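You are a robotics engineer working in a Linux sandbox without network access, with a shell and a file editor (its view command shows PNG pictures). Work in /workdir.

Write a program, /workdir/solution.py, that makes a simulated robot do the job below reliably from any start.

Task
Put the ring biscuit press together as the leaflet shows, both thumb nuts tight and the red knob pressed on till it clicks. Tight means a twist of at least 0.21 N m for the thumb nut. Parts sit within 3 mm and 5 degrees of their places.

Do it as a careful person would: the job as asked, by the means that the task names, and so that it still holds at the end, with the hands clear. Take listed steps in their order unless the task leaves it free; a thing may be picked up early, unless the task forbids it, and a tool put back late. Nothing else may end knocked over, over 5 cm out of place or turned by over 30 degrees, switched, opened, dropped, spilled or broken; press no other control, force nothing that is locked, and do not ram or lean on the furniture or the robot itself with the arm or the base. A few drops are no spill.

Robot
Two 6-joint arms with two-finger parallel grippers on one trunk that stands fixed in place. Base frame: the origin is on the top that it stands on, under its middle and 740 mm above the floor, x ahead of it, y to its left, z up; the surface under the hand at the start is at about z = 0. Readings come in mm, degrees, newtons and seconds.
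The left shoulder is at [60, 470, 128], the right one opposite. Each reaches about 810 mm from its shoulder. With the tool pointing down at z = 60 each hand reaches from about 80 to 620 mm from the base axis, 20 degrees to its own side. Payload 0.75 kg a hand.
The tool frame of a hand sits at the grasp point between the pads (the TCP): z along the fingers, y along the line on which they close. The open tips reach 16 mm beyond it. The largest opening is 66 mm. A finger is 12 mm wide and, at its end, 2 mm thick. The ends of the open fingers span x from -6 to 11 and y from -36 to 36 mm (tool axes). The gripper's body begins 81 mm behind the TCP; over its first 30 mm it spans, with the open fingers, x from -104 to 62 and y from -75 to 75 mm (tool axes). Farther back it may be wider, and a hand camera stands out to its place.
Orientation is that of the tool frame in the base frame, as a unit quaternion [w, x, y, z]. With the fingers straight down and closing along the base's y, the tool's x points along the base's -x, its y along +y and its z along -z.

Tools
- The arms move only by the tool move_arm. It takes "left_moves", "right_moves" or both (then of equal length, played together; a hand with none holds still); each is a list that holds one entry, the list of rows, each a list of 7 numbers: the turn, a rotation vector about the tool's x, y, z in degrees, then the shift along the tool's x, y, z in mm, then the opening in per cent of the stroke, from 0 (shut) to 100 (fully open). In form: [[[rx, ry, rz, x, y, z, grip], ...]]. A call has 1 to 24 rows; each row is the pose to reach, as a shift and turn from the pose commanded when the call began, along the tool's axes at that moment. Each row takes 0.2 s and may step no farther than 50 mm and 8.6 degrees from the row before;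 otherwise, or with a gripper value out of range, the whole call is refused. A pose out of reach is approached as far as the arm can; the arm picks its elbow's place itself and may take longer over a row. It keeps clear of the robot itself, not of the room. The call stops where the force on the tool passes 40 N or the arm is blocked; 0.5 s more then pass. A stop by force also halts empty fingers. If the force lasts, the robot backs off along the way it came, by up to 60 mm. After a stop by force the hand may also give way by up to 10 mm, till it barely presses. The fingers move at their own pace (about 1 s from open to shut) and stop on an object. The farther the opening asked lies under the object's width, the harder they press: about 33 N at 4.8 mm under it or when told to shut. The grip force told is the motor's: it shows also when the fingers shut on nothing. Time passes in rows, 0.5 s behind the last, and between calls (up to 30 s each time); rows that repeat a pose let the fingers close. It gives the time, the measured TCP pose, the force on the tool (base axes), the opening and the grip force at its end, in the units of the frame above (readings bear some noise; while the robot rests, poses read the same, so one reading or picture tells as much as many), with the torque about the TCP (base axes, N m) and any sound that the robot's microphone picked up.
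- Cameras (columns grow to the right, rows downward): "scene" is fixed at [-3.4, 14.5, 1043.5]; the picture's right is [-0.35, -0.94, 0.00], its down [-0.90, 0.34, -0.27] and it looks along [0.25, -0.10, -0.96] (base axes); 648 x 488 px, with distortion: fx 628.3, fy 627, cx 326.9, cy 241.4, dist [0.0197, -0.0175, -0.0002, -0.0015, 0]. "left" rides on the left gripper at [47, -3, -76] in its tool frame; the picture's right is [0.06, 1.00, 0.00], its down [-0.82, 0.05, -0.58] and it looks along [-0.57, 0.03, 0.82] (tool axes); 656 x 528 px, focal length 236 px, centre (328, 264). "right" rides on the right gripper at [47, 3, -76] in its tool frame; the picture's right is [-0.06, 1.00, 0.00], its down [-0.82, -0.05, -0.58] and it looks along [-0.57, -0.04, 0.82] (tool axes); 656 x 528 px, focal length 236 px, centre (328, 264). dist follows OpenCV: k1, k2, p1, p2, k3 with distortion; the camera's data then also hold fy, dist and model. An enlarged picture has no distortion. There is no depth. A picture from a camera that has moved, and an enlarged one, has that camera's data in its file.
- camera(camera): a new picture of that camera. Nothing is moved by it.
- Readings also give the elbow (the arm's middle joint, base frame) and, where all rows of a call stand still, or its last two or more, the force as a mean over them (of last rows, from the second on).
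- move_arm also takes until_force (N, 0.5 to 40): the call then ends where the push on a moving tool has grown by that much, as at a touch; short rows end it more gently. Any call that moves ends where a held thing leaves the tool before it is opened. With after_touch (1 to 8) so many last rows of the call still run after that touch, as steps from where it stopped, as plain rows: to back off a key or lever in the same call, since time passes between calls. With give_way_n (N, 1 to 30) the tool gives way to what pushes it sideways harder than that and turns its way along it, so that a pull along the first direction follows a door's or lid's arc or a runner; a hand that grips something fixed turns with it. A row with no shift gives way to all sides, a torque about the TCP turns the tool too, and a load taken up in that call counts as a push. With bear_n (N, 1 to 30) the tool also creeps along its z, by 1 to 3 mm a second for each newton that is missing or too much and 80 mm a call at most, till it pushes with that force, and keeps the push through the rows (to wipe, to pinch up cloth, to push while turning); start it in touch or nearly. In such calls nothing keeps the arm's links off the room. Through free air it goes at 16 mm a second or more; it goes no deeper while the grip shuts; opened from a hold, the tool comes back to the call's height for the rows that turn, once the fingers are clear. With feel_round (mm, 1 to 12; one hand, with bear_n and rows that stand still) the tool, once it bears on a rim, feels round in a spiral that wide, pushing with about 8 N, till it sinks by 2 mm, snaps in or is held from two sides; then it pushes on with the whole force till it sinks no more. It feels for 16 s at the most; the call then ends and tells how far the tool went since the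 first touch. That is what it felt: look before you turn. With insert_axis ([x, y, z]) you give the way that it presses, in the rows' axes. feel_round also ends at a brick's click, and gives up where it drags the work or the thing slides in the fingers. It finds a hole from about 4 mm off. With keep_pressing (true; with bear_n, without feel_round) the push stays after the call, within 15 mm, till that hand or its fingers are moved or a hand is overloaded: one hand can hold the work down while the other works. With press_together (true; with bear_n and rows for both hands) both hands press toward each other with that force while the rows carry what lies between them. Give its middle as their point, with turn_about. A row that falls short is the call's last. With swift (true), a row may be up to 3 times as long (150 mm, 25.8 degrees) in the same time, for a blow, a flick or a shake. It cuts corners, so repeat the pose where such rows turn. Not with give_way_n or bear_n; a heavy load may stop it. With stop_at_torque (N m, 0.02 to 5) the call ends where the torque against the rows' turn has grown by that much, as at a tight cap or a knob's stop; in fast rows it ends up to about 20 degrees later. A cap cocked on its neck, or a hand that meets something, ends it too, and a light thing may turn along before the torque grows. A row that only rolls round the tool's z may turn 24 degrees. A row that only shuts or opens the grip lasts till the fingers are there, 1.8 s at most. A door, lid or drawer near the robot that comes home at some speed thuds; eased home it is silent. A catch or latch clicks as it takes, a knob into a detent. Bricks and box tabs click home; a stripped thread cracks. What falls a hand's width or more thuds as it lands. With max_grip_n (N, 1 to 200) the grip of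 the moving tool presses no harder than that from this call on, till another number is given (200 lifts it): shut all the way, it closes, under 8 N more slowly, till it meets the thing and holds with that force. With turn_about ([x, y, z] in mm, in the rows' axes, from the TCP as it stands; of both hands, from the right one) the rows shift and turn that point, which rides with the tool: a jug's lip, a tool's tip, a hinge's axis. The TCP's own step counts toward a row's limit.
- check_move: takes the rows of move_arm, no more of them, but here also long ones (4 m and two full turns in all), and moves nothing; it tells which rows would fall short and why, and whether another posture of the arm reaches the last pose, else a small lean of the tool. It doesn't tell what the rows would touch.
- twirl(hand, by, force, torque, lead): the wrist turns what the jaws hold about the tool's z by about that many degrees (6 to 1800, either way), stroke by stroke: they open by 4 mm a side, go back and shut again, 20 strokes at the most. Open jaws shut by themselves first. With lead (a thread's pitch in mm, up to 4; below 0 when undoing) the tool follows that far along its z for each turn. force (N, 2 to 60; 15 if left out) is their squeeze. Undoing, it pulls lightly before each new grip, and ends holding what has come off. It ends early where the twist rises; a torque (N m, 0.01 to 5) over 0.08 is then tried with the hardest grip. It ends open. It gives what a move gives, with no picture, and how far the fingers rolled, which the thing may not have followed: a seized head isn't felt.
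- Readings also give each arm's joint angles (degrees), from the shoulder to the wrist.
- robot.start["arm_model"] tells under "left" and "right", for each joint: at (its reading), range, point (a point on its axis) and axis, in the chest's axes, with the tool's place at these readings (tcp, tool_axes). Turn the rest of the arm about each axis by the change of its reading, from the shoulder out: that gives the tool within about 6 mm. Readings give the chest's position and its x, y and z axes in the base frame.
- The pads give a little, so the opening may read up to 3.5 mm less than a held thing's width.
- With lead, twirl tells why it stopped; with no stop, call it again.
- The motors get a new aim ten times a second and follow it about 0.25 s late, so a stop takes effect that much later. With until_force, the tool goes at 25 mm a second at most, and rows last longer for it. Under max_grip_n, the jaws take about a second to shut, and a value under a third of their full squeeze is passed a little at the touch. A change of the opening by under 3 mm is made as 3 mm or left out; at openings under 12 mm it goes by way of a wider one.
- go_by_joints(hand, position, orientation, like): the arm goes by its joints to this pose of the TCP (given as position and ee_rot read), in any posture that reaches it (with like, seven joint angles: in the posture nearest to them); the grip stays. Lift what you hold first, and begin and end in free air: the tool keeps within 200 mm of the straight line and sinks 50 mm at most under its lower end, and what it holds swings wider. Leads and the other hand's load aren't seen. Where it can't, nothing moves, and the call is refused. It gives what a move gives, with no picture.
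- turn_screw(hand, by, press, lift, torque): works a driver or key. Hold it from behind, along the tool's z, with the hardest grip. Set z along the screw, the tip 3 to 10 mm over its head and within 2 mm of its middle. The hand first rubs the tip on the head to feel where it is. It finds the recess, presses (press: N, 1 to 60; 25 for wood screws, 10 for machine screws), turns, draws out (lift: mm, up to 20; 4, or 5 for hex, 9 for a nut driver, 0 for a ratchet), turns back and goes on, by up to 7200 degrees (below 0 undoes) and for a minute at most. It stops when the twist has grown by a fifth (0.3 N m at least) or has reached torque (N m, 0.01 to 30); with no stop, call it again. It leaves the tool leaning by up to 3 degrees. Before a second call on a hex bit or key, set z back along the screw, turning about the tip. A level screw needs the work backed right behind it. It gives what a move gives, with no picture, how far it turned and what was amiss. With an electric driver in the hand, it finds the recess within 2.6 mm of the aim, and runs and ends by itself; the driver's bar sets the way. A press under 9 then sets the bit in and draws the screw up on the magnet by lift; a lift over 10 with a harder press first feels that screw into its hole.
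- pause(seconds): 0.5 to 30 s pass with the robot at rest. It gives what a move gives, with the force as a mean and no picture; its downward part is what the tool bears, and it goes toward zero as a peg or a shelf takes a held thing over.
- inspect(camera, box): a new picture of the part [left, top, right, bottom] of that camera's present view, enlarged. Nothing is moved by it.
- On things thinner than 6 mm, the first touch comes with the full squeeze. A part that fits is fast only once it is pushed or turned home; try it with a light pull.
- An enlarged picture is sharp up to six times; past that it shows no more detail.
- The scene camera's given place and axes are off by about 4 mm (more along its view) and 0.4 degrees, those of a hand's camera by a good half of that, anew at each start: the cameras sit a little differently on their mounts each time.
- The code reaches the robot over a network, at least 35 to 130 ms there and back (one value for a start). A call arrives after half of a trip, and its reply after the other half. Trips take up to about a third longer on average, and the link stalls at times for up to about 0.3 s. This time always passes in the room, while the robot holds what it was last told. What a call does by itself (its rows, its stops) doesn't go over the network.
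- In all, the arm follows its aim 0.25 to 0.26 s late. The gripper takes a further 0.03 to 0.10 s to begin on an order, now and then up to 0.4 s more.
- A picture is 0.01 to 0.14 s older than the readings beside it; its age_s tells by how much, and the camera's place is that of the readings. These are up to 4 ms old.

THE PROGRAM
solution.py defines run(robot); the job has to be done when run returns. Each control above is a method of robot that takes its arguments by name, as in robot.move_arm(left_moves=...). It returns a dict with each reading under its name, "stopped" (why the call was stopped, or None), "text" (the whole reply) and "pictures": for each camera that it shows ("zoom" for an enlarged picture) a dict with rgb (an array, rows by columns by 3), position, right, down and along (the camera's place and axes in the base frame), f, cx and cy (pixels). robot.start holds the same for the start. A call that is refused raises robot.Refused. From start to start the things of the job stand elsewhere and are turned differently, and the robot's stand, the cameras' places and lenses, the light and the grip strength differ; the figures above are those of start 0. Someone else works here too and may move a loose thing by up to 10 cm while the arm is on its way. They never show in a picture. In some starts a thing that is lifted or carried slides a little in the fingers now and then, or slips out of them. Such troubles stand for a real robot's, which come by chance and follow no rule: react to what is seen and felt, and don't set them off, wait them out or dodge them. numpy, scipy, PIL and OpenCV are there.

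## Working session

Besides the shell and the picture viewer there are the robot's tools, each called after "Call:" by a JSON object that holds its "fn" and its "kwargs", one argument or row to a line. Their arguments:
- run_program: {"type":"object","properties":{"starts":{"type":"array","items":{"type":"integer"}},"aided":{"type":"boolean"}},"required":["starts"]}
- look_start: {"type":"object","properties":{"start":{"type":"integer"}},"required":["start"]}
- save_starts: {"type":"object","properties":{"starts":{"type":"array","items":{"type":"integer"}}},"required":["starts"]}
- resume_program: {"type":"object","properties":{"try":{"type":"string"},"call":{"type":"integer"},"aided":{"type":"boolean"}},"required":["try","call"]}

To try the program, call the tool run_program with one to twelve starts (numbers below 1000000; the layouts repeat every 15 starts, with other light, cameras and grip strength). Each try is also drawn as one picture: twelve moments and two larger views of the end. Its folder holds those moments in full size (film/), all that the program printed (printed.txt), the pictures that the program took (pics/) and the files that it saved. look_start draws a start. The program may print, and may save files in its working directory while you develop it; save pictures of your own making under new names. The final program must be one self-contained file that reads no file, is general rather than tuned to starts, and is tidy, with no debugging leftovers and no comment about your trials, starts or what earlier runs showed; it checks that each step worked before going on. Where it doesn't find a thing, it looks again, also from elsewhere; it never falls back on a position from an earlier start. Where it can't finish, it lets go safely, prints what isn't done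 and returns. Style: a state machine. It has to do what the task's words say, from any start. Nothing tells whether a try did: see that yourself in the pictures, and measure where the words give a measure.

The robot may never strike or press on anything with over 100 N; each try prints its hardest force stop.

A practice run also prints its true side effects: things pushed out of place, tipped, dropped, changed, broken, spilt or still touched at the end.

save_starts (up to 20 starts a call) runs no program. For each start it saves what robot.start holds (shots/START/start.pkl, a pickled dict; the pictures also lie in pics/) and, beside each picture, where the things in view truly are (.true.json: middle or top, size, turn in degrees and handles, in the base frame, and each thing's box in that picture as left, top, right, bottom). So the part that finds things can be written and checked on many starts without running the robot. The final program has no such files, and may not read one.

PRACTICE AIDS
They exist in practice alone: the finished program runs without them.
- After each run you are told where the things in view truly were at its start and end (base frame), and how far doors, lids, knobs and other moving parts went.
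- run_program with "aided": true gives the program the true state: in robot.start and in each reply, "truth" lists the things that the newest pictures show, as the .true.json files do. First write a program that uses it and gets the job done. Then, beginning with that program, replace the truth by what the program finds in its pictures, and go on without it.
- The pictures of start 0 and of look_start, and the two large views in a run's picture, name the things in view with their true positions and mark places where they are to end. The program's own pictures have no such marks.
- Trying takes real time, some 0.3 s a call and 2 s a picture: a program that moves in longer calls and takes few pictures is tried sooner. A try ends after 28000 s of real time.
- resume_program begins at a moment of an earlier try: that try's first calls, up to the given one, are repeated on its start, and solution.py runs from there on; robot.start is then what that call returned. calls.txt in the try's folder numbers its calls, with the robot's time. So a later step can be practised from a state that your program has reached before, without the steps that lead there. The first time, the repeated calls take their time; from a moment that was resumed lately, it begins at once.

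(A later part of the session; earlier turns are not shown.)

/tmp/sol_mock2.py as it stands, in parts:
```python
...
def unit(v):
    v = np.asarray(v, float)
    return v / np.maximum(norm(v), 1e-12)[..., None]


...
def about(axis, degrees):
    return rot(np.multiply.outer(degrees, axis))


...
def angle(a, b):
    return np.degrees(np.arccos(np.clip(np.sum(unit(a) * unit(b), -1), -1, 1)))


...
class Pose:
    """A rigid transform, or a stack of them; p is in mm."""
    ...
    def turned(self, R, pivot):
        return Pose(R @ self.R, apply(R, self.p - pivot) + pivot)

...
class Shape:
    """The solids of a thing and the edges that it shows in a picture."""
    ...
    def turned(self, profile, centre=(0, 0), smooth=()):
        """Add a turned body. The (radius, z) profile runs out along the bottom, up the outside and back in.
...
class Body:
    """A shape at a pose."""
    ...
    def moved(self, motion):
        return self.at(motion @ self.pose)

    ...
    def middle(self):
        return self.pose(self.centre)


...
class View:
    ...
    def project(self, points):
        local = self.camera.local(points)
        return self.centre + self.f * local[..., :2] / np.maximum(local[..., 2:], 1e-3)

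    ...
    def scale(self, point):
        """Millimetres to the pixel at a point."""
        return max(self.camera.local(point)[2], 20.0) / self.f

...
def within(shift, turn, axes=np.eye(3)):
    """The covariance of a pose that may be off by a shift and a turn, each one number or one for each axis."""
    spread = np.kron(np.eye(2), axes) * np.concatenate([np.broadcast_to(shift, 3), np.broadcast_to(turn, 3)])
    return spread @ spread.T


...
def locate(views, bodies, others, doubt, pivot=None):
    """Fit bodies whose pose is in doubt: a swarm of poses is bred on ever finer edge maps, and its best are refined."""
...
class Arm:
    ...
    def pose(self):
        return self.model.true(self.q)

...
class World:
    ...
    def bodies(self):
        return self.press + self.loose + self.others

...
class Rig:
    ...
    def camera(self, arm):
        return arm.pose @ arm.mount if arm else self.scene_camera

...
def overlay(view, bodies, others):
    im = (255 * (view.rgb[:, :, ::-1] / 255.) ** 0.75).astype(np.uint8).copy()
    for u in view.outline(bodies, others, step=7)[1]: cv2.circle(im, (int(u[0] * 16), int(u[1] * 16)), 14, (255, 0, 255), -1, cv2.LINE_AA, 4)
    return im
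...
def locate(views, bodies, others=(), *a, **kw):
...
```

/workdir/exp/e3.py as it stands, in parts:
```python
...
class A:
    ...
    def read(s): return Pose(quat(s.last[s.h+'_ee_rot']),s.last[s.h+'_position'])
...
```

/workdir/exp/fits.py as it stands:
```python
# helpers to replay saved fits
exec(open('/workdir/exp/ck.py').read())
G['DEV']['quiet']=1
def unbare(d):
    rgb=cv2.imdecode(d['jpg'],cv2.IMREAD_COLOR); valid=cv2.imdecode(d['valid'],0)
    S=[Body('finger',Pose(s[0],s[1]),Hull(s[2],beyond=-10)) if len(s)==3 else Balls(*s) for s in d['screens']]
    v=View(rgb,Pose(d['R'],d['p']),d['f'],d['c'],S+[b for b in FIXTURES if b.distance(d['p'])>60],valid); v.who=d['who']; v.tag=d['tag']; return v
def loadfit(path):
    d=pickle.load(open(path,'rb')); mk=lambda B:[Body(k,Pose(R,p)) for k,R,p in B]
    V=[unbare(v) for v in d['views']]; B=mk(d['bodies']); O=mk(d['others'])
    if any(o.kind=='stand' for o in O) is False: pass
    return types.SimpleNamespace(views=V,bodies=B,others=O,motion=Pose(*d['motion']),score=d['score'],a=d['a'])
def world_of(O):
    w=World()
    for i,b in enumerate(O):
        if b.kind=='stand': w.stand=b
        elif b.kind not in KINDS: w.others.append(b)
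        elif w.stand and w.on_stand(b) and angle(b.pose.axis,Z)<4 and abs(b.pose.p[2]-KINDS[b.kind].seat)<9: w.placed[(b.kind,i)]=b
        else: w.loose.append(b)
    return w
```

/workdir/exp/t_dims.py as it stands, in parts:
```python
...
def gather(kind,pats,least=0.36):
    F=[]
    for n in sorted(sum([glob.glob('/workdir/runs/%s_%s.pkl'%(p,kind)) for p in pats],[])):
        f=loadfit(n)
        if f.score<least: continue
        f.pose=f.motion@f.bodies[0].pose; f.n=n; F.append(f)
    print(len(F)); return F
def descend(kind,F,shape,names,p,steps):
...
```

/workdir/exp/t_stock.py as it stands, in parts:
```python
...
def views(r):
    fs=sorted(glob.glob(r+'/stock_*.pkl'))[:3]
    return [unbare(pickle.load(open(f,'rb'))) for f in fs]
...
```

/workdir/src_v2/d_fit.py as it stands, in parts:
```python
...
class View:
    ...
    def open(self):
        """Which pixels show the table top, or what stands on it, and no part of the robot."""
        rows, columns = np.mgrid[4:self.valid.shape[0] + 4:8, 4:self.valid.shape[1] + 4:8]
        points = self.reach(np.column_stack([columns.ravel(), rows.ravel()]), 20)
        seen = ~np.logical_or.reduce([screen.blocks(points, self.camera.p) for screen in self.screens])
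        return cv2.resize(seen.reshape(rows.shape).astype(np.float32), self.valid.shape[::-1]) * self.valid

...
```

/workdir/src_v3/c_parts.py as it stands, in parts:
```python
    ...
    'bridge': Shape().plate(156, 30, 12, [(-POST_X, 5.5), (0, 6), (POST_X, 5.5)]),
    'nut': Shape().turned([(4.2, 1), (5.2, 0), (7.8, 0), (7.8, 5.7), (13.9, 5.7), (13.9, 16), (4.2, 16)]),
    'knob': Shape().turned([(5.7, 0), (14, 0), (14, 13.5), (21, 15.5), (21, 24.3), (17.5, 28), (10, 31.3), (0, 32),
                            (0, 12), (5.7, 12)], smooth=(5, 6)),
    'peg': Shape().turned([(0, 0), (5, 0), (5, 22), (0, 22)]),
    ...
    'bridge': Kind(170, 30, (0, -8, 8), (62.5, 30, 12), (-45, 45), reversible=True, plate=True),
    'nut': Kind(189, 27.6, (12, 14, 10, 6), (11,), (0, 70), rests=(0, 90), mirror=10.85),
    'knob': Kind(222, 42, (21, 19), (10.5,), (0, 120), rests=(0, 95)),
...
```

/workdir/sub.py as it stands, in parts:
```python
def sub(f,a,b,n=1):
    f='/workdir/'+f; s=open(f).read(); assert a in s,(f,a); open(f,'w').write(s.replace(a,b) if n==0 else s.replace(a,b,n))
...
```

View /workdir/nut1.png

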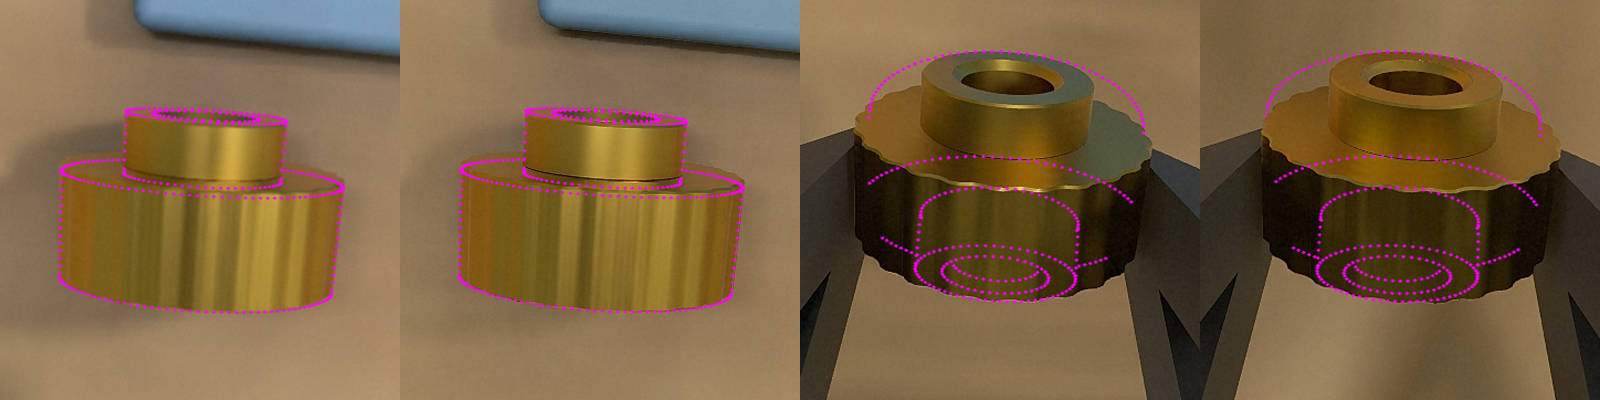

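```bash
cd /workdir && export OMP_NUM_THREADS=1 OPENBLAS_NUM_THREADS=1 && cat > exp/t_nut2.py <<'E'
exec(open('/workdir/exp/t_dims.py').read())
F=gather('nut',['0[23][34]_start*/f*inspect_part'])
E_=[f for f in F if abs(angle(f.pose.axis,Z)-88)<10]; T=[f for f in F if 8<angle(f.pose.axis,Z)<70][:10]; U=[f for f in F if angle(f.pose.axis,Z)<8][:6]
H=[loadfit('/workdir/runs/%s_nut.pkl'%n) for n in ['024_start70/f105_check_hold','024_start70/f106_put_down']]
def shape(rb,ch,rh,zw,rw,zt,rt):
    return Shape().turned([(rb,ch),(rb+ch,0),(rh,0),(rh,zw),(rw,zw),(rw,zt),(rt,zt)])
p0=[4.2,1,7.9,5.1,13.9,16,4.2]
for f in E_+H:
    if f in H: f.pose=f.motion@f.bodies[0].pose
    v=f.views[0]; b=Body('nut',f.pose,shape(*p0)); best=None
    ax=unit(np.cross(b.pose.axis,v.camera.p-b.middle))
    for t in (range(-12,13,4) if f in E_ else range(0,360,10)):
        c=b.moved(Pose().turned(about(ax,t),b.middle)); fit=locate([v],[c],f.others,within(1.5,3) if f in E_ else within(4,6))
        if best is None or fit.worth>best[0]: best=(fit.worth,c.moved(fit.motion))
    f.pose=best[1].pose; print(best[0],angle(f.pose.axis,Z))
F=E_*2+H*2+T+U
F=[types.SimpleNamespace(**vars(f)) for f in F]
p=descend('nut',F,shape,'rb ch rh zw rw zt rt',p0,(0.3,0.2,0.1,0.1))
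ims=[]
for f in F[:2]+F[4:6]+F[8:12]:
    v=f.views[0]; b=Body('nut',f.pose,shape(*p))
    c=v.project(b.middle[None])[0].astype(int); r=int(18/v.scale(b.middle))
    def crop(im):
        im=cv2.copyMakeBorder(im,r,r,r,r,cv2.BORDER_CONSTANT); return cv2.resize(im[c[1]:c[1]+2*r,c[0]:c[0]+2*r],(400,400),interpolation=cv2.INTER_CUBIC)
    ims.append(crop(overlay(v,[b],f.others)))
cv2.imwrite('/workdir/nut2.png',np.vstack([np.hstack(ims[:4]),np.hstack(ims[4:])]))
E
python exp/t_nut2.py > nut2.txt 2>&1 &
cat > exp/t_knob2.py <<'E'
exec(open('/workdir/exp/t_dims.py').read())
F=gather('knob',['0[23][34]_start*/f*inspect_part'])
def shape(zj,z2,r3,z3,r4,z4,rb,ch):
    return Shape().turned([(rb,ch),(rb+ch,0),(14,0),(14,zj),(21,16),(21,z2),(r3,z3),(r4,z4),(0,max(32,z4+.01)),(0,12),(rb,12)],smooth=(5,6,7))
descend('knob',F,shape,'zj z2 r3 z3 r4 z4 rb ch',[11.8,24.2,19.6,26.7,10,31.3,5.2,1.2],(0.3,0.2,0.2,0.1,0.1))
E
python exp/t_knob2.py > knob2.txt 2>&1; wait; cat nut2.txt knob2.txt
```

```text
61
0.5696011196817738 89.54899521893856
0.5048759740393967 89.80315267698089
0.6419518061878279 89.17312845534236
0.5332776552586167 89.27376705845903
0.6471583584032856 89.72690547070974
0.5828893727371767 92.0953650054235
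[0.4  0.54 0.44 0.61 0.4  0.54 0.44 0.61 0.26 0.28 0.26 0.28 0.58 0.57 0.61 0.65 0.61 0.58 0.58 0.57 0.63 0.59 0.57 0.52 0.57 0.6  0.56 0.63]
[0.59 0.53 0.67 0.57 0.59 0.53 0.67 0.57 0.68 0.61 0.68 0.61 0.52 0.53 0.52 0.61 0.56 0.58 0.52 0.55 0.58 0.54 0.54 0.51 0.52 0.53 0.54 0.59] 0.5731253614834986
0.3 rb=4.20 ch=1.00 rh=7.90 zw=5.10 rw=13.90 zt=15.70 rt=4.20 0.581
0.2 rb=4.20 ch=0.80 rh=7.70 zw=5.10 rw=13.90 zt=15.70 rt=4.20 0.623
0.1 rb=4.20 ch=0.80 rh=7.70 zw=5.10 rw=13.90 zt=15.70 rt=4.30 0.635
0.1 rb=4.20 ch=0.80 rh=7.70 zw=5.10 rw=13.90 zt=15.70 rt=4.30 0.636
[0.64 0.64 0.69 0.68 0.64 0.64 0.69 0.68 0.72 0.7  0.72 0.7  0.58 0.56 0.63 0.66 0.62 0.65 0.59 0.58 0.7  0.6  0.61 0.56 0.6  0.55 0.58 0.63]
[90, 90, 90, 90, 90, 90, 90, 90, 90, 92, 90, 92, 38, 12, 38, 46, 12, 38, 46, 37, 49, 12, 1, 1, 1, 1, 0, 1]
40
[0.68 0.57 0.47 0.46 0.47 0.45 0.44 0.5  0.65 0.68 0.59 0.6  0.66 0.7  0.42 0.44 0.55 0.46 0.56 0.47 0.7  0.64 0.61 0.68 0.57 0.53 0.37 0.72 0.69 0.47 0.46 0.6  0.42 0.43 0.56 0.55 0.65 0.65 0.44
 0.63]
[0.84 0.75 0.82 0.81 0.68 0.77 0.77 0.67 0.89 0.83 0.82 0.79 0.85 0.77 0.74 0.76 0.77 0.77 0.68 0.68 0.84 0.8  0.8  0.85 0.78 0.76 0.76 0.79 0.77 0.8  0.8  0.84 0.74 0.74 0.71 0.71 0.83 0.8  0.78
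 0.85] 0.7800621823797645
0.3 zj=11.80 z2=24.20 r3=19.60 z3=26.70 r4=10.00 z4=31.30 rb=5.20 ch=1.20 0.783
0.2 zj=11.80 z2=24.20 r3=19.80 z3=26.50 r4=10.20 z4=31.30 rb=5.20 ch=1.20 0.786
0.2 zj=11.80 z2=24.20 r3=19.80 z3=26.50 r4=10.20 z4=31.30 rb=5.20 ch=1.20 0.787
0.1 zj=11.80 z2=24.20 r3=19.90 z3=26.50 r4=10.20 z4=31.30 rb=5.20 ch=1.20 0.789
0.1 zj=11.80 z2=24.20 r3=19.90 z3=26.50 r4=10.30 z4=31.30 rb=5.20 ch=1.20 0.789
[0.83 0.78 0.79 0.78 0.67 0.79 0.79 0.69 0.9  0.83 0.84 0.81 0.87 0.81 0.74 0.76 0.78 0.79 0.68 0.71 0.81 0.81 0.81 0.86 0.82 0.8  0.76 0.83 0.79 0.79 0.79 0.85 0.75 0.76 0.71 0.69 0.86 0.78 0.8
 0.86]
[0, 0, 180, 180, 99, 66, 66, 19, 0, 0, 0, 0, 0, 1, 180, 180, 98, 66, 19, 19, 0, 0, 0, 1, 1, 1, 98, 0, 1, 180, 180, 99, 66, 66, 19, 19, 0, 1, 66, 0]
```

View /workdir/nut2.png

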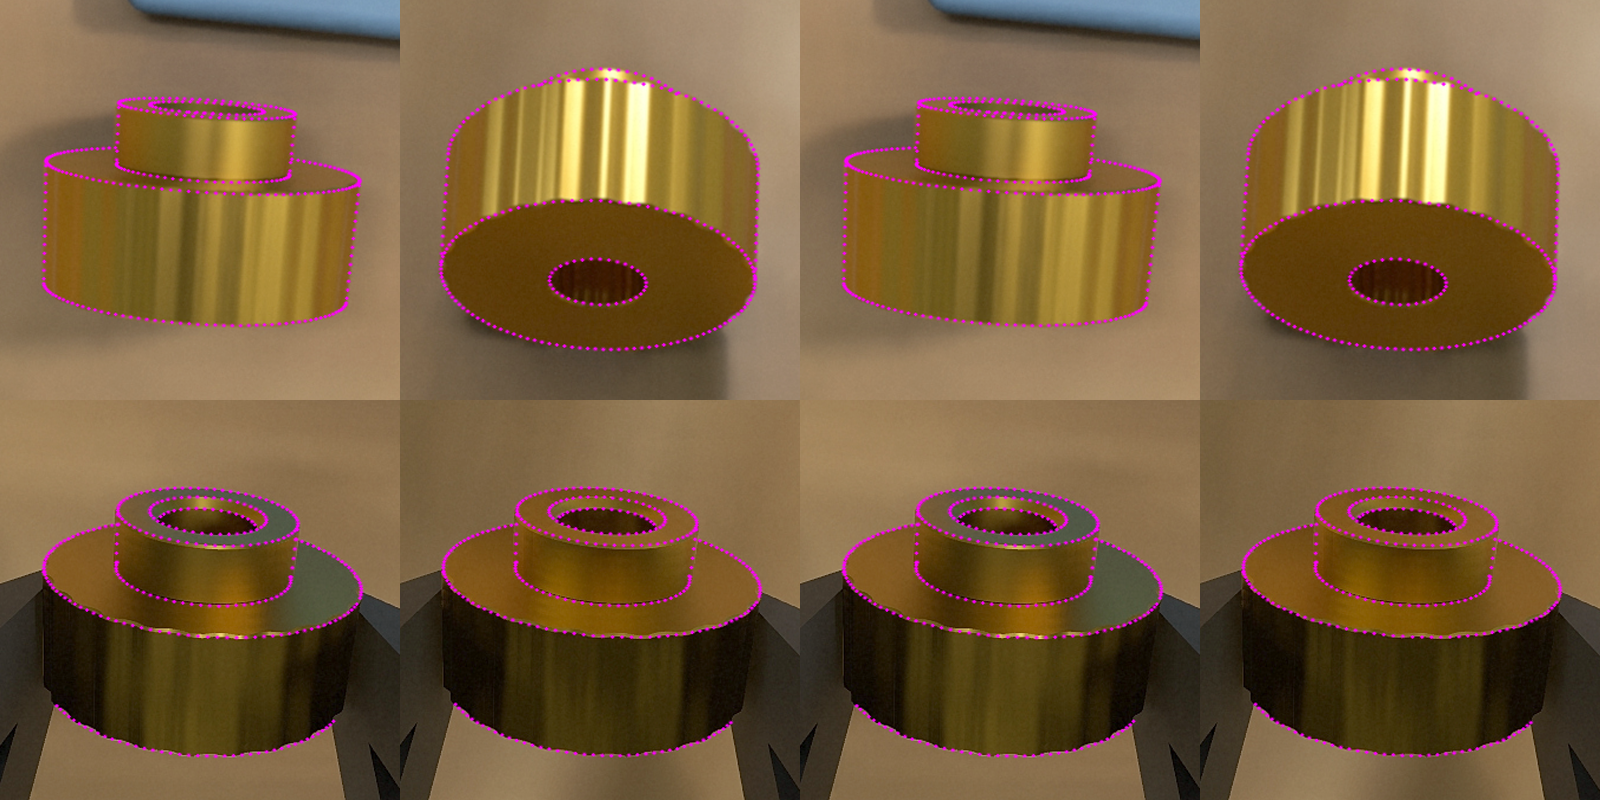

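```bash
cd /workdir && export OMP_NUM_THREADS=1 OPENBLAS_NUM_THREADS=1 && cp -r src src_v4 && python - <<'E'
from sub import *
f='src/c_parts.py'
sub(f,"Shape().turned([(4.2, 1), (5.2, 0), (7.8, 0), (7.8, 5.7), (13.9, 5.7), (13.9, 16), (4.2, 16)])","Shape().turned([(4.2, 0.8), (5, 0), (7.7, 0), (7.7, 5.1), (13.9, 5.1), (13.9, 15.7), (4.3, 15.7)])")
sub(f,"""Shape().turned([(5.7, 0), (14, 0), (14, 13.5), (21, 15.5), (21, 24.3), (17.5, 28), (10, 31.3), (0, 32),
                            (0, 12), (5.7, 12)], smooth=(5, 6)),""","""Shape().turned([(5.2, 1.2), (6.4, 0), (14, 0), (14, 11.8), (21, 16), (21, 24.2), (19.9, 26.5),
                            (10.3, 31.3), (0, 32), (0, 12), (5.2, 12)], smooth=(5, 6, 7)),""")
sub(f,"mirror=10.85","mirror=10.4")
E
./build.sh dev; grep -h -E "weigh|inspect_part_barrel|find barrel" runs/033_start109/log.txt runs/024_start64/log.txt runs/023_start49/log.txt | grep barrel | cut -c1-200
echo; for d in runs/033_start*; do grep -A6 "STATE inspect_part" $d/log.txt | grep weigh | awk -v d=${d##*start} '{for(i=1;i<=NF;i++) if($i=="q" && $(i+1)<0.55) print d,$0}'; done
```

```text
[18 13s 592]   find barrel barrel [ 286. -475.   19.] tilt 88 q 0.61 g 3.7 scene
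[143 272s 994]   fit f038_inspect_part_barrel ['right'] score 0.52 n 345 shift [-0.08 -1.14 -0.12] turn [-0.22  0.03  0.06] sd [0.06 0.15 0.27 0.67 4.96 0.24]
[143 272s 994]   weigh barrel [ 285. -476.   21.] tilt 88 q 0.51 g 1.9
[143 272s 995]   find barrel barrel [ 288. -448.   19.] tilt 90 q 0.53 g 1.5 right
[144 272s 998]   fit f039_inspect_part_barrel ['right'] score 0.43 n 354 shift [-0.07 -0.45  0.03] turn [-0.12  0.01  0.3 ] sd [0.18 0.06 0.63 0.35 4.99 0.21]
[144 272s 998]   weigh barrel [ 288. -449.   19.] tilt 89 q 0.41 g 0.9
[21 14s 427]   find barrel barrel [ 287. -462.   21.] tilt 88 q 0.61 g 2.9 scene
[141 288s 902]   fit f035_inspect_part_barrel ['right'] score 0.54 n 341 shift [-1.35 -1.49 -1.04] turn [ 0.3  -0.03  0.16] sd [0.06 0.16 0.29 0.62 4.97 0.21]
[141 288s 902]   weigh barrel [ 286. -463.   20.] tilt 88 q 0.53 g 2.1
[141 288s 903]   find barrel barrel [ 283. -436.   21.] tilt 92 q 0.38 g 0.4 right
[142 288s 907]   fit f036_inspect_part_barrel ['right'] score 0.41 n 311 shift [ 6.16  0.54 -1.44] turn [ 0.42 -0.15 -4.17] sd [0.1  0.11 0.44 0.77 4.97 0.24]
[142 288s 907]   weigh barrel [ 289. -435.   20.] tilt 91 q 0.25 g -0.5
[21 14s 460]   find barrel barrel [ 290. -479.   21.] tilt 88 q 0.61 g 3.2 scene
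[136 275s 965]   fit f035_inspect_part_barrel ['right'] score 0.48 n 343 shift [-2.31  0.97 -2.57] turn [-1.59  0.18 -0.58] sd [0.08 0.14 0.27 0.72 4.95 0.35]
[136 275s 965]   weigh barrel [ 287. -478.   18.] tilt 86 q 0.47 g -0.2
[136 275s 967]   find barrel barrel [ 287. -477.   20.] tilt 86 q 0.57 g 0.2 right

102 [362 649s 1757]   weigh nut [378. 176.  16.] tilt 125 q 0.29 g -0.3
103 [152 323s 1124]   weigh die [ 243. -313.   14.] tilt 0 q 0.48 g 2.3
103 [421 774s 1941]   weigh nut [228. 224.  17.] tilt 1 q 0.50 g 2.1
103 [477 907s 2154]   weigh knob [ 416. -281.   23.] tilt 1 q 0.54 g 1.6
103 [478 907s 2157]   weigh knob [ 417. -281.   23.] tilt 1 q 0.51 g 1.2
104 [111 206s 893]   weigh die [ 250. -358.   14.] tilt 0 q 0.47 g 2.2
104 [381 653s 1794]   weigh nut [378. 217.  18.] tilt 1 q 0.54 g 2.5
104 [441 793s 2010]   weigh knob [ 461. -219.   19.] tilt 100 q 0.35 g 0.4
105 [119 237s 957]   weigh die [ 236. -370.   23.] tilt 0 q 0.48 g 2.0
106 [113 214s 931]   weigh die [ 182. -360.   23.] tilt 0 q 0.46 g 2.1
106 [166 299s 1090]   weigh plunger [ 369. -192.   64.] tilt 2 q 0.36 g 0.8
107 [272 471s 1413]   weigh bridge [257. 274.  17.] tilt 2 q 0.00 g -1.2
107 [273 471s 1417]   weigh bridge [221. 259.  19.] tilt 3 q 0.00 g -1.2
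107 [477 864s 2129]   weigh knob [ 434. -240.   15.] tilt 179 q 0.47 g 1.8
107 [478 864s 2133]   weigh knob [ 434. -240.   15.] tilt 179 q 0.46 g 1.7
108 [44 89s 711]   weigh yoke [131. 300.  13.] tilt 0 q 0.49 g 0.8
108 [298 497s 1496]   weigh nut [383. 193.  10.] tilt 1 q 0.51 g 2.1
108 [365 641s 1774]   weigh nut [357. 257.  12.] tilt 12 q 0.54 g 2.1
108 [449 794s 2018]   weigh knob [ 389. -180.   17.] tilt 68 q 0.38 g 0.6
108 [450 794s 2021]   weigh knob [ 389. -180.   17.] tilt 68 q 0.38 g 0.7
109 [22 52s 629]   weigh dish [ 220. -238.   21.] tilt 1 q 0.29 g 0.1
109 [143 272s 994]   weigh barrel [ 285. -476.   21.] tilt 88 q 0.51 g 1.9
109 [144 272s 998]   weigh barrel [ 288. -449.   19.] tilt 89 q 0.41 g 0.9
109 [455 840s 2063]   weigh knob [ 377. -379.   19.] tilt 20 q 0.53 g 1.8
113 [109 221s 902]   weigh die [ 300. -307.   25.] tilt 1 q 0.49 g 2.5
113 [163 314s 1080]   weigh plunger [ 563. -285.   12.] tilt 96 q 0.41 g 1.0
114 [23 55s 637]   weigh dish [ 291. -167.   22.] tilt 1 q 0.29 g 0.2
114 [45 94s 702]   weigh yoke [252. 351.  14.] tilt 0 q 0.49 g 0.4
123 [103 187s 879]   weigh cup [ 213. -239.   27.] tilt 1 q 0.00 g -1.2
123 [134 242s 970]   weigh die [ 216. -330.   24.] tilt 1 q 0.40 g 1.5
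123 [137 246s 980]   weigh die [ 216. -330.   24.] tilt 1 q 0.48 g 2.3
123 [477 836s 2076]   weigh knob [ 408. -187.   19.] tilt 68 q 0.39 g 0.8
129 [136 237s 923]   weigh die [ 300. -318.   23.] tilt 0 q 0.49 g 2.5
129 [493 850s 2263]   weigh nut [482. 220.  10.] tilt 8 q 0.28 g -0.0
```

```bash
cd /workdir && cat src/h_plan.py; cat exp/t_stock.py
```

```text
# ---------------------------------------------------------------- what is in the way

ROOM_SIDE, ROOM_BACK = 568.0, 640.0
FIXTURES = [Body('post', Pose(), Shape().turned([(0, 0), (50, 0), (50, 50), (36, 50), (36, 125), (0, 125)])),
            Body('boom', Pose(about(Y, -17), 100 * Z), Shape().turned([(0, 0), (26, 0), (26, 550), (0, 550)])),
            Body('head', Pose(p=(-125, 0, 640)), Shape().turned([(0, 0), (80, 0), (80, 85), (0, 85)]))]
FIXTURES += [Body('foot', Pose(p=flat(p)), Shape().turned([(0, 0), (112, 0), (112, 88), (0, 88)]))
             for p in SHOULDERS.values()]


def arm_balls(shoulder, tools, width, held=None):
    """Centres (for each pose), radii and wanted margins of the balls that fill an arm and what it holds."""
    hand = np.vstack([finger_balls(width), palm_balls(width)] + ([] if held is None else [filling(held)]))
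    joints = chain(shoulder, joints_for(shoulder, tools))[1]
    links = [joints[:, i, None] + (joints[:, i + 1, None] - joints[:, i, None]) * np.linspace(first, 1, 6)[:, None]
             for i, first in ((1, 0.45), (2, 0.2))]
    radii = np.concatenate([hand[:, 3], [42] * 5 + [52] + [38] * 6])
    margins = np.concatenate([np.interp(hand[:, 2], [-70, 10], [8, 1.0]), [12] * 12])
    return np.concatenate([tools(hand[:, :3])] + links, 1), radii, margins


def filling(body):
    """Balls that roughly fill a body."""
    balls = []
    for solid in body.shape.solids:
        half = np.array([*np.broadcast_to(solid.size, 2), (solid.high - solid.low) / 2])
        radius = max(half.min(), 4.0)
        steps = [np.linspace(-h, h, int(2 * h / radius / 1.5) + 1 + (h > 0)) for h in np.maximum(half - radius, 0)]
        grid = np.stack(np.meshgrid(*steps), -1).reshape(-1, 3)
        if solid.round:
            grid[:, :2] *= np.minimum(1, max(half[0] - radius, 0) / (norm(grid[:, :2]) + 1e-6))[:, None]
        centres = body.pose(grid + [*solid.centre, solid.low + half[2]])
        balls.append(np.column_stack([centres, np.full(len(grid), radius)]))
    return np.vstack(balls)


class World:
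    """The stand, the parts in place on it, the loose parts and the other things on the table.
    Ghosts are parts that a closer look did not bear out."""

    def __init__(self):
        self.stand, self.placed, self.loose, self.others, self.ghosts = None, {}, [], [], []

    @property
    def press(self):
        return [self.stand, *self.placed.values()] if self.stand else []

    @property
    def bodies(self):
        return self.press + self.loose + self.others

    @property
    def back_wall(self):
        """The leaflet stands just before the wall."""
        return next((body.middle[0] + 112 for body in self.others if body.kind == 'leaflet'), ROOM_BACK)

    def distances(self, centres, skip=(), balls=None):
        """How far each point is from the table, the walls, the things and, if given, a set of balls."""
        x, y, z = np.moveaxis(centres, -1, 0)
        found = np.minimum.reduce([self.back_wall - x, ROOM_SIDE - np.abs(y), z])
        for body in self.bodies + FIXTURES:
            near = norm(centres - body.middle) < body.radius + 80
            if near.any() and not any(body is other for other in skip):
                found[near] = np.minimum(found[near], body.distance(centres[near]))
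        return found if balls is None else np.minimum(found, ball_distances(centres, balls))

    def slack(self, arm, tools, width, skip=(), balls=None, held=None):
        """For each pose the least clearance of the arm, as a share of the margin that is wanted."""
        centres, radii, margins = arm_balls(arm.shoulder, tools, width, held)
        return ((self.distances(centres, skip, balls) - radii) / margins).min(1)

    def ground(self, x, y):
        """The height of the table, a board or the stand's base at each place."""
        heights = np.zeros(TABLE_HIGH[::-1] - TABLE_LOW[::-1], np.float32)
        for body in [body for body in self.others if body.kind == 'board'] + self.press[:1]:
            base = body.shape.solids[0]
            outline = body.pose(np.array([(1, 1, 0), (1, -1, 0), (-1, -1, 0), (-1, 1, 0)]) * [*base.size - 3, 0])
            cv2.fillConvexPoly(heights, np.int32(outline[:, :2] - TABLE_LOW), round(base.high + 0.5))
        if self.stand:
            cv2.circle(heights, np.int32(self.stand.pose.p[:2] - TABLE_LOW), 30, 23, 8)
        return cv2.remap(heights, np.float32(x - TABLE_LOW[0]), np.float32(y - TABLE_LOW[1]), cv2.INTER_NEAREST)

    def free_spots(self, part):
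        """A few bare places on the table where a part is in nobody's way, best first."""
        spots = np.array([(x, y, 4.0) for x in range(90, 500, 15) for y in range(-400, 401, 15)])
        room = np.min([body.distance(spots) + 20 * (body.kind == 'board') for body in self.bodies + FIXTURES
                       if body is not part], 0)
        costs = np.maximum(part.radius + 45 - room, 0) / 5 + np.maximum(200 - norm(spots - self.stand.pose.p), 0) / 15
        costs += norm(spots - part.middle) / 150 + np.maximum(np.abs(spots[:, 1]) - 330, 0) / 20
        costs[room < part.shape.high[0] + 28] = np.inf
        chosen = []
        while np.isfinite(costs.min()) and len(chosen) < 4:
            chosen.append(flat(spots[np.argmin(costs)]))
            costs[norm(spots - chosen[-1]) < 90] = np.inf
        return chosen

    def on_stand(self, body):
        """Whether a loose part lies where the press is to be built."""
        points = self.stand.pose.local(filling(body)[:, :3])
        return np.any((np.abs(points[:, 0]) < 95) & (np.abs(points[:, 1]) < 48))


def ball_distances(points, balls):
    centres, radii = balls
    squares = np.sum(points ** 2, -1)[..., None] - 2 * points @ centres.T + np.sum(centres ** 2, -1)
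    return (np.sqrt(np.maximum(squares, 0)) - radii).min(-1)


def space_of(arm, tools=None):
    """The balls of an arm where it is, or at poses that it is to take, grown for safety."""
    centres, radii, _ = arm_balls(arm.shoulder, Pose.join([arm.pose if tools is None else tools]), OPEN, arm.held)
    index = np.arange(len(radii))
    wanted = np.flatnonzero((radii > 8) | (index < 8) | (index >= len(finger_balls(OPEN))) & (index % 3 == 0))
    return centres[:, wanted].reshape(-1, 3), np.tile(radii[wanted] + 10, len(centres))


def posture_cost(arm, tools):
    """How awkward each pose is for the arm; infinite where it is out of reach."""
    q = arm.model.joints(tools, rounds=1)
    cost = (np.maximum(55 - q[..., 2], 0) / 20) ** 2 + (np.maximum(q[..., 2] - 145, 0) / 25) ** 2
    cost += (np.maximum(35 - q[..., 4], 0) / 20) ** 2 + (np.maximum(q[..., 4] - 105, 0) / 15) ** 2
    cost += (q[..., 3] / 110) ** 2 + (q[..., 5] / 150) ** 4
    return np.where(np.all((q > JOINT_LOW) & (q < JOINT_HIGH), -1), cost, np.inf)


def crowding(slack):
    return np.where(slack > 0.3, 1.5 * np.maximum(2 - slack, 0) ** 2, np.inf)


def cheapest(costs, extra, limit=np.inf, tries=40):
    """The index and total of the least cost, where extra(index) adds a part that is slow to work out."""
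    best, least = None, limit
    for index in np.argsort(costs)[:tries]:
        if costs[index] >= least:
            break
        total = costs[index] + extra(index)
        if total < least:
            best, least = index, total
    return best, (np.inf if best is None else least)


# ---------------------------------------------------------------- routes

def by_joints(arm, start, end):
    first, last = joints_for(arm.shoulder, start), joints_for(arm.shoulder, end)
    shares = np.linspace(0, 1, int(np.abs(last - first).max() / 1.5) + 2)
    return chain(arm.shoulder, first + np.outer(shares, last - first))[0]


def route(world, arm, goal):
    """A clear path to a pose: straight out of the start, by the joints, and straight into the goal."""
    start, other = arm.pose, space_of(arm.rig.other(arm))
    width = max(arm.width, arm.opening)
    held = arm.held and arm.held.at(arm.held.pose @ Pose(p=-KINDS[arm.held.kind].slide * Z))

    def survey(tools):
        centres, radii, _ = arm_balls(arm.shoulder, tools, width, held)
        return centres, world.distances(centres, balls=other) - radii

    end_centres, end_room = survey(Pose.join([start, goal]))

    def clear(path, margin=14.0):
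        q = joints_for(arm.shoulder, path)
        low, high = np.minimum(JOINT_LOW, q[[0, -1]].min(0)) - 4, np.maximum(JOINT_HIGH, q[[0, -1]].max(0)) + 4
        if np.any((q < low) | (q > high)) or np.abs(np.diff(q, axis=0)).max() > 20:
            return False
        centres, room = survey(path[::2])
        wanted = (end_room[:, None] - 1.5 + 0.12 * norm(centres - end_centres[:, None])).min(0)
        return np.all(room >= np.minimum(wanted, margin))

    def exits(pose):
        """Ends of straight ways out of a pose, each with a cost; a narrow way costs more."""
        back = unit(flat(-pose.axis) + 1e-3 * flat(arm.shoulder - pose.p))
        shifts = [40 * Z, 90 * Z, 160 * Z, -60 * pose.axis, -130 * pose.axis, 70 * back, 130 * back + 30 * Z]
        ways = [straight(pose, pose.shifted(shift)) for shift in shifts]
        return [(pose, 0)] + [(way[-1], norm(way.p[-1] - pose.p) + 400 * (not clear(way))) for way in ways
                              if np.isfinite(posture_cost(arm, way[-1])) and clear(way, 6.0)]

    pairs = sorted(((first + norm(a.p - b.p) + last, [a, b]) for (a, first), (b, last)
                    in product(exits(start), exits(goal))), key=lambda pair: pair[0])
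    random = np.random.default_rng(0)
    trials = [stops for _, stops in pairs]
    for k in range(240):
        a, b = trials[random.integers(len(pairs))]
        middle = (joints_for(arm.shoulder, a) + joints_for(arm.shoulder, b)) / 2
        middle += [0, -12, 0, 0, 0, 0] + random.normal(size=6) * np.array([8, 8, 10, 15, 15, 20]) * (1 + k / 100)
        trials.append([a, chain(arm.shoulder, np.clip(middle, JOINT_LOW, JOINT_HIGH))[0], b])
    for stops in trials:
        legs = [by_joints(arm, a, b) for a, b in zip(stops, stops[1:])]
        if all(clear(leg) for leg in legs):
            return Pose.join([straight(start, stops[0]), *legs, straight(stops[-1], goal)])
    raise Trouble('no clear way for the %s arm' % arm.side)


# ---------------------------------------------------------------- grips

APPROACH, HOVER = 50.0, 9.0


def holds_of(name):
    """Ways to hold a part: the tool's pose in the part's frame, its lean from the part's axis, and a cost."""
    kind = KINDS[name]
    for lean in np.arange(-45, 46, 7.5) if kind.plate else np.arange(-172.5, 180, 7.5):
        R = tool_rotation(0, lean)
        for rank, place in enumerate(kind.holds):
            if kind.plate:
                point = [place, 0, 4.3 + (finger_balls(0)[:8, :3] - PAD).dot(-R[2]).max()]
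                yield Pose(R, point - R @ PAD), lean, (place / 14) ** 2 + (lean / 40) ** 2
            else:
                for short in (0, 3) if 50 < abs(lean) < 130 else (0,):
                    cost = 0.4 * rank + ((abs(lean) - 33) / 45) ** 2 + short / 4
                    yield Pose(R, Z * place - R @ (PAD + Z * short)), lean, cost


def spun(body):
    """The poses in which a part looks the same as it does now."""
    kind, pose = KINDS[body.kind], body.pose
    if not kind.plate:
        pose = Pose(about(Z, heading(pose.axis)) @ about(Y, angle(pose.axis, Z)), pose.p)
    poses = [pose]
    if kind.reversible:
        poses.append(pose @ Pose().turned(about(Y, 180), body.centre))
    return Pose.join([each @ Pose(about(Z, TURNS[::12] if kind.plate else TURNS)) for each in poses])


class Goal:
    """Poses in which a part may be let go, how far above them it comes in, and how far it may fall at most."""

    def __init__(self, poses, rise, lean=(-180, 180), fall=0.0, seat=False):
        self.poses, self.lean, self.fall, self.seat = poses, lean, fall, seat
        self.heights = np.linspace(0, rise, int(rise / (5 if fall else 20)) + 2)


def seat_goal(world, step):
    name, side = step
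    kind = KINDS[name]
    poses = world.stand.pose @ Pose(about(Z, TURNS[::12] if kind.plate else TURNS), (side * POST_X, 0, kind.seat))
    return Goal(poses, kind.gates[0] + HOVER, kind.lean, kind.fall, seat=True)


def table_goals(world, part):
    """Goals on the table, those first that leave the part upright."""
    sketch = sketch_of(part.kind)
    for tilt in KINDS[part.kind].rests:
        R = np.concatenate([about(Z, TURNS) @ about(Y, tilt) @ about(Z, spin) for spin in ((0, 180) if tilt else (0,))])
        for spot in world.free_spots(part):
            yield Goal(sketch.rested(Pose(R, spot - R @ part.centre), world)[0], 40.0)


class Grip:
    """A plan: the tool's pose at the pick, the part's pose in the tool, and where the part goes."""

    def __init__(self, arm, part, pick, in_hand, goal, target, cost):
        self.arm, self.part, self.pick, self.in_hand = arm, part, pick, in_hand
        self.goal, self.target, self.cost = goal, target, cost


def gape(name, spare):
    return min(KINDS[name].width + spare, OPEN)


def way_in(tools, goal):
    """How far back along the fingers the hand comes in from outside the posts."""
    under = np.maximum(POST_TOP - tools.p[..., 2] - goal.heights[-1], 0) * goal.seat
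    return np.minimum(under, 45 / (norm(flat(tools.axis)) + 0.01))


def put_costs(arm, goal, hold):
    tools = goal.poses @ hold
    tops = tools.shifted(Z * goal.heights[-1])
    passed = Pose.join([tools, tops, tops.shifted(-way_in(tools, goal)[:, None] * tools.axis)])
    return posture_cost(arm, passed).reshape(3, -1).mean(0)


def put_crowding(world, arm, part, goal, target, hold):
    """The cost of what is near the hand as it brings a part, lets go and leaves; and how far the part has to fall."""
    width, tool = gape(part.kind, 8), target @ hold
    costs = crowding(world.slack(arm, tool.shifted(np.outer(goal.heights, Z)), width, [part]))
    totals = np.maximum.accumulate(costs[::-1])[::-1] + goal.heights / 10
    totals[goal.heights > goal.fall] = np.inf
    lowest = np.argmin(totals)
    if not goal.fall and np.isfinite(totals[lowest]):
        backs = tool.shifted(np.outer(np.linspace(15, max(way_in(tool, goal), 45), 5), -tool.axis))
        leaving = world.slack(arm, backs, width, [part])
        coming = world.slack(arm, backs.shifted(Z * goal.heights[-1]), width, [part], held=part.at(hold.inv()))
        totals[lowest] += crowding(np.minimum(leaving, coming)).max() / 2
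    return totals[lowest], goal.heights[lowest]


def pick_crowding(world, arm, part, tool):
    shifts = np.vstack([np.outer([0, 15, 30, APPROACH], -tool.axis), np.outer([20, APPROACH], Z)])
    return crowding(world.slack(arm, tool.shifted(shifts), gape(part.kind, 16), [part])).max()


def blindness(world, arm, part, tool):
    """The cost of other things hiding a part from the hand's camera as it comes."""
    eye, points = tool(arm.mount.p - APPROACH * Z), part.pose(sketch_of(part.kind).inner)
    hidden = np.logical_or.reduce([body.blocks(points, eye) for body in world.bodies if body is not part])
    return 3 * ramp(hidden.mean(), 0.25, 0.8)


def plan_put(world, arm, part, goal, hold, limit=np.inf):
    """The best of a goal's poses for a part that is held in a certain way, and its cost; or None."""
    index, cost = cheapest(put_costs(arm, goal, hold),
                           lambda i: put_crowding(world, arm, part, goal, goal.poses[i], hold)[0], limit)
    return None if index is None else (goal.poses[index], cost)


def plan_grip(world, arms, part, goal, shunned=()):
    """The best way for one of the arms to take a part and bring it to a goal, or None."""
    kind, poses, options = KINDS[part.kind], spun(part), []
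    bare, palm, fingers = part.at(Pose()), palm_balls(kind.width), finger_balls(kind.width + 3)
    arms = [arm for arm in arms if norm(part.middle - arm.shoulder) < 760]
    for hold, lean, cost in holds_of(part.kind):
        if not goal.lean[0] <= lean <= goal.lean[1] or np.min(bare.distance(hold(palm[:, :3])) - palm[:, 3]) < 5 \
                or np.min(bare.distance(hold(fingers[:, :3])) - fingers[:, 3]) < 0:
            continue
        picks = poses @ hold
        picks = picks[picks.axis[:, 2] < -0.2]
        for arm in arms if len(picks) else ():
            passed = Pose.join([picks.shifted(shift) for shift in (0 * Z, -APPROACH * picks.axis, APPROACH * Z)])
            costs = cost + posture_cost(arm, passed).reshape(3, -1).mean(0) + 3 * picks.R[:, 2, 1] ** 2
            costs += max(-np.sign(arm.shoulder[1]) * part.middle[1], 0) / 40
            costs += sum(2.0 * (picks.gap(failed)[1] < 25) for failed in shunned)
            if np.isfinite(costs.min()):
                options.append((costs.min(), put_costs(arm, goal, hold).min(), arm, hold, picks, costs))
    best = None
    for least_pick, least_put, arm, hold, picks, costs in sorted(options, key=lambda option: option[0] + option[1]):
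        limit = best.cost if best else np.inf
        if least_pick + least_put >= limit:
            break
        index, cost = cheapest(costs, lambda i: sum(rate(world, arm, part, picks[i])
                                                    for rate in (pick_crowding, blindness)), limit - least_put)
        put = None if index is None else plan_put(world, arm, part, goal, hold, limit - cost)
        if put:
            best = Grip(arm, part, picks[index], hold.inv(), goal, put[0], cost + put[1])
    return best


def plan_aside(world, arms, part, goal=None, shunned=()):
    """A way to put a part down elsewhere: if a goal is given, so that it can be brought there next,
    or else stands more upright than now."""
    spare, start = None, part.pose
    for aside in table_goals(world, part):
        grip = plan_grip(world, arms, part, aside, shunned)
        if grip and goal:
            part.pose = grip.target
            onward = plan_grip(world, arms, part, goal)
            part.pose = start
            if not onward:
                spare = spare or (grip if angle(grip.target.axis, Z) < angle(start.axis, Z) - 30 else None)
                continue
        if grip:
            return grip
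    return spare


def plan_clearing(world, arms, part, shunned=()):
    """A way to put aside one of the loose parts round a part, if it is they that keep the hands from it."""
    loose = world.loose
    near = [body for body in loose if body is not part and body.distance(part.middle) < 110]
    near.sort(key=lambda body: body.distance(part.middle))
    world.loose = [body for body in loose if body not in near]
    hindered = near and plan_aside(world, arms, part)
    world.loose = loose
    return next(filter(None, (plan_aside(world, arms, body, shunned=shunned) for body in near if hindered)), None)


class Turning:
    """A way to turn a nut: the hand swings clockwise about the post, from a first azimuth through an arc."""
    GAPE, DRAWN_BACK = 38.0, Pose(p=-27 * Z)

    def __init__(self, arm, point, lean, first=0.0, arc=0.0):
        self.arm, self.point, self.lean, self.first, self.arc = arm, point, lean, first, arc

    def tools(self, turn, drop=0.0):
        R = tool_rotation(self.first - turn, self.lean)
        return Pose(R, self.point - np.multiply.outer(drop, Z) - R @ PAD)


def plan_turning(world, arms, nut, point):
    """A long and easy swing of a hand about a nut, with the pads at a point."""
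    options, turns = [], np.arange(0, 720, 7.5)
    for arm, lean in product(arms, (0, 5, 10, 15, 19, 23, 27, 33)):
        tools = Turning(arm, point, lean).tools(turns)
        slack = world.slack(arm, tools, Turning.GAPE, [nut])
        costs = posture_cost(arm, tools) + 8 * np.maximum(1.3 - slack, 0) ** 2
        fine = (costs < 6) & np.isfinite(posture_cost(arm, tools @ Turning.DRAWN_BACK))
        fine[1:] &= np.abs(np.diff(joints_for(arm.shoulder, tools), axis=0)).max(1) < 15
        for first, steps in product(range(48), range(5, 33)):
            swept = slice(first, first + steps + 1)
            if fine[swept].all():
                options.append((costs[swept].mean() + 0.15 * costs[swept].max() + lean / 12 + 50 / steps,
                                Turning(arm, point, lean, -turns[first], 7.5 * steps)))
    if not options:
        raise Trouble('no way to turn the nut')
    return min(options, key=lambda option: option[0])[1]


def plan_push(world, arms, knob, top):
    """An arm and a pose for pushing down on the knob with the shut fingertips."""
    turns, tilts = [part.ravel() for part in np.meshgrid(TURNS, np.arange(0, 46, 5.0))]
    R = tool_rotation(turns, tilts)
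    tools, options = Pose(R, top - R @ TIP), []
    for arm in arms:
        costs = np.maximum(posture_cost(arm, tools.shifted(25 * Z)), posture_cost(arm, tools)) + (tilts / 25) ** 2
        index, cost = cheapest(costs + norm(arm.pose.p - top) / 300,
                               lambda i: crowding(world.slack(arm, tools[i:i + 1], 0, [knob]))[0])
        if index is not None:
            options.append((cost, arm, tools[index]))
    if not options:
        raise Trouble('no way to push on the knob')
    return min(options, key=lambda option: option[0])[1:]


def plan_look(world, arm, point, distance, cost_of, balls):
    """A pose from which the hand's camera sees a point beside the fingers; cost_of rates the lines of sight."""
    sight = about(Y, -13) @ Z
    turns, tilts, spans = [part.ravel() for part in np.meshgrid(TURNS, np.arange(-15, 76, 10.0), [1, 1.25])]
    R = tool_rotation(turns, tilts)
    tools = Pose(R, point - apply(R, arm.mount.p + np.outer(spans * distance, sight)))
    costs = posture_cost(arm, tools) + cost_of(R @ sight) + 2 * (spans - 1) + norm(tools.p - arm.pose.p) / 600

    def near(i):
        return crowding(world.slack(arm, tools[i:i + 1], OPEN, balls=balls) / 2.5)[0] \
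            + 20 * (world.distances(tools[i](PAD[None]))[0] < 35)

    index, _ = cheapest(costs, near, tries=200)
    if index is None:
        raise Trouble('no place to look from')
    return tools[index]


# first survey of saved runs -> worlds2/, compared with truth
exec(open('/workdir/exp/fits.py').read())
import json,re
os.makedirs('/workdir/worlds2',exist_ok=True)
def truths(n):
    t=sum([(lambda t:t['things'] if isinstance(t,dict) else t)(json.load(open(f))) for f in glob.glob(f'/workdir/shots/{n%15}/pics/*.true.json')],[])
    return [x for x in t if x['name'] in NAMES]
def views(r):
    fs=sorted(glob.glob(r+'/stock_*.pkl'))[:3]
    return [unbare(pickle.load(open(f,'rb'))) for f in fs]
if __name__=='__main__':
  for r in sys.argv[1:]:
    r=glob.glob('/workdir/runs/0*_start'+r)[-1] if '_' not in r else '/workdir/runs/'+r
    n=int(r.split('start')[1]); V=views(r); T=truths(n); t0=time.process_time()
    if len(V)<3: continue
    w=World(); f=find(V[:1],'stand',w); w.stand=f.grounded(w)
    j=Job.__new__(Job); j.world=w; G['_take_stock'](j,V)
    ts=[x for x in T if 'stand' in x['name']]; off=flat(w.stand.middle-ts[0]['centre']) if ts else 0*Z
    out=[]
    for b in w.bodies[0:]:
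        if b.kind=='stand': continue
        t=min([x for x in T if NAMES[x['name']]==b.kind],key=lambda t:norm(t['centre']-b.middle),default=None)
        if t is None: out.append(describe(b)+' ?'); continue
        e=norm(b.middle-off-t['centre']); tl,tt=angle(b.pose.axis,Z),t.get('tilt',0)
        if b.kind in KINDS and KINDS[b.kind].reversible: tl,tt=min(tl,180-tl),min(tt,180-tt)
        if e>11 or abs(tl-tt)>12 or b.kind=='leaflet': out.append('%s e%.0f t%.0f/%.0f'%(b.kind,e,tl,tt))
    print(n,n%15,'%.0fs'%(time.process_time()-t0),out,'missing',[k for k,_ in STOCK if j.missing(k)],flush=True)
    pickle.dump([(b.kind,b.pose.R,b.pose.p) for b in w.bodies],open('/workdir/worlds2/%s.pkl'%os.path.basename(r),'wb'))
```

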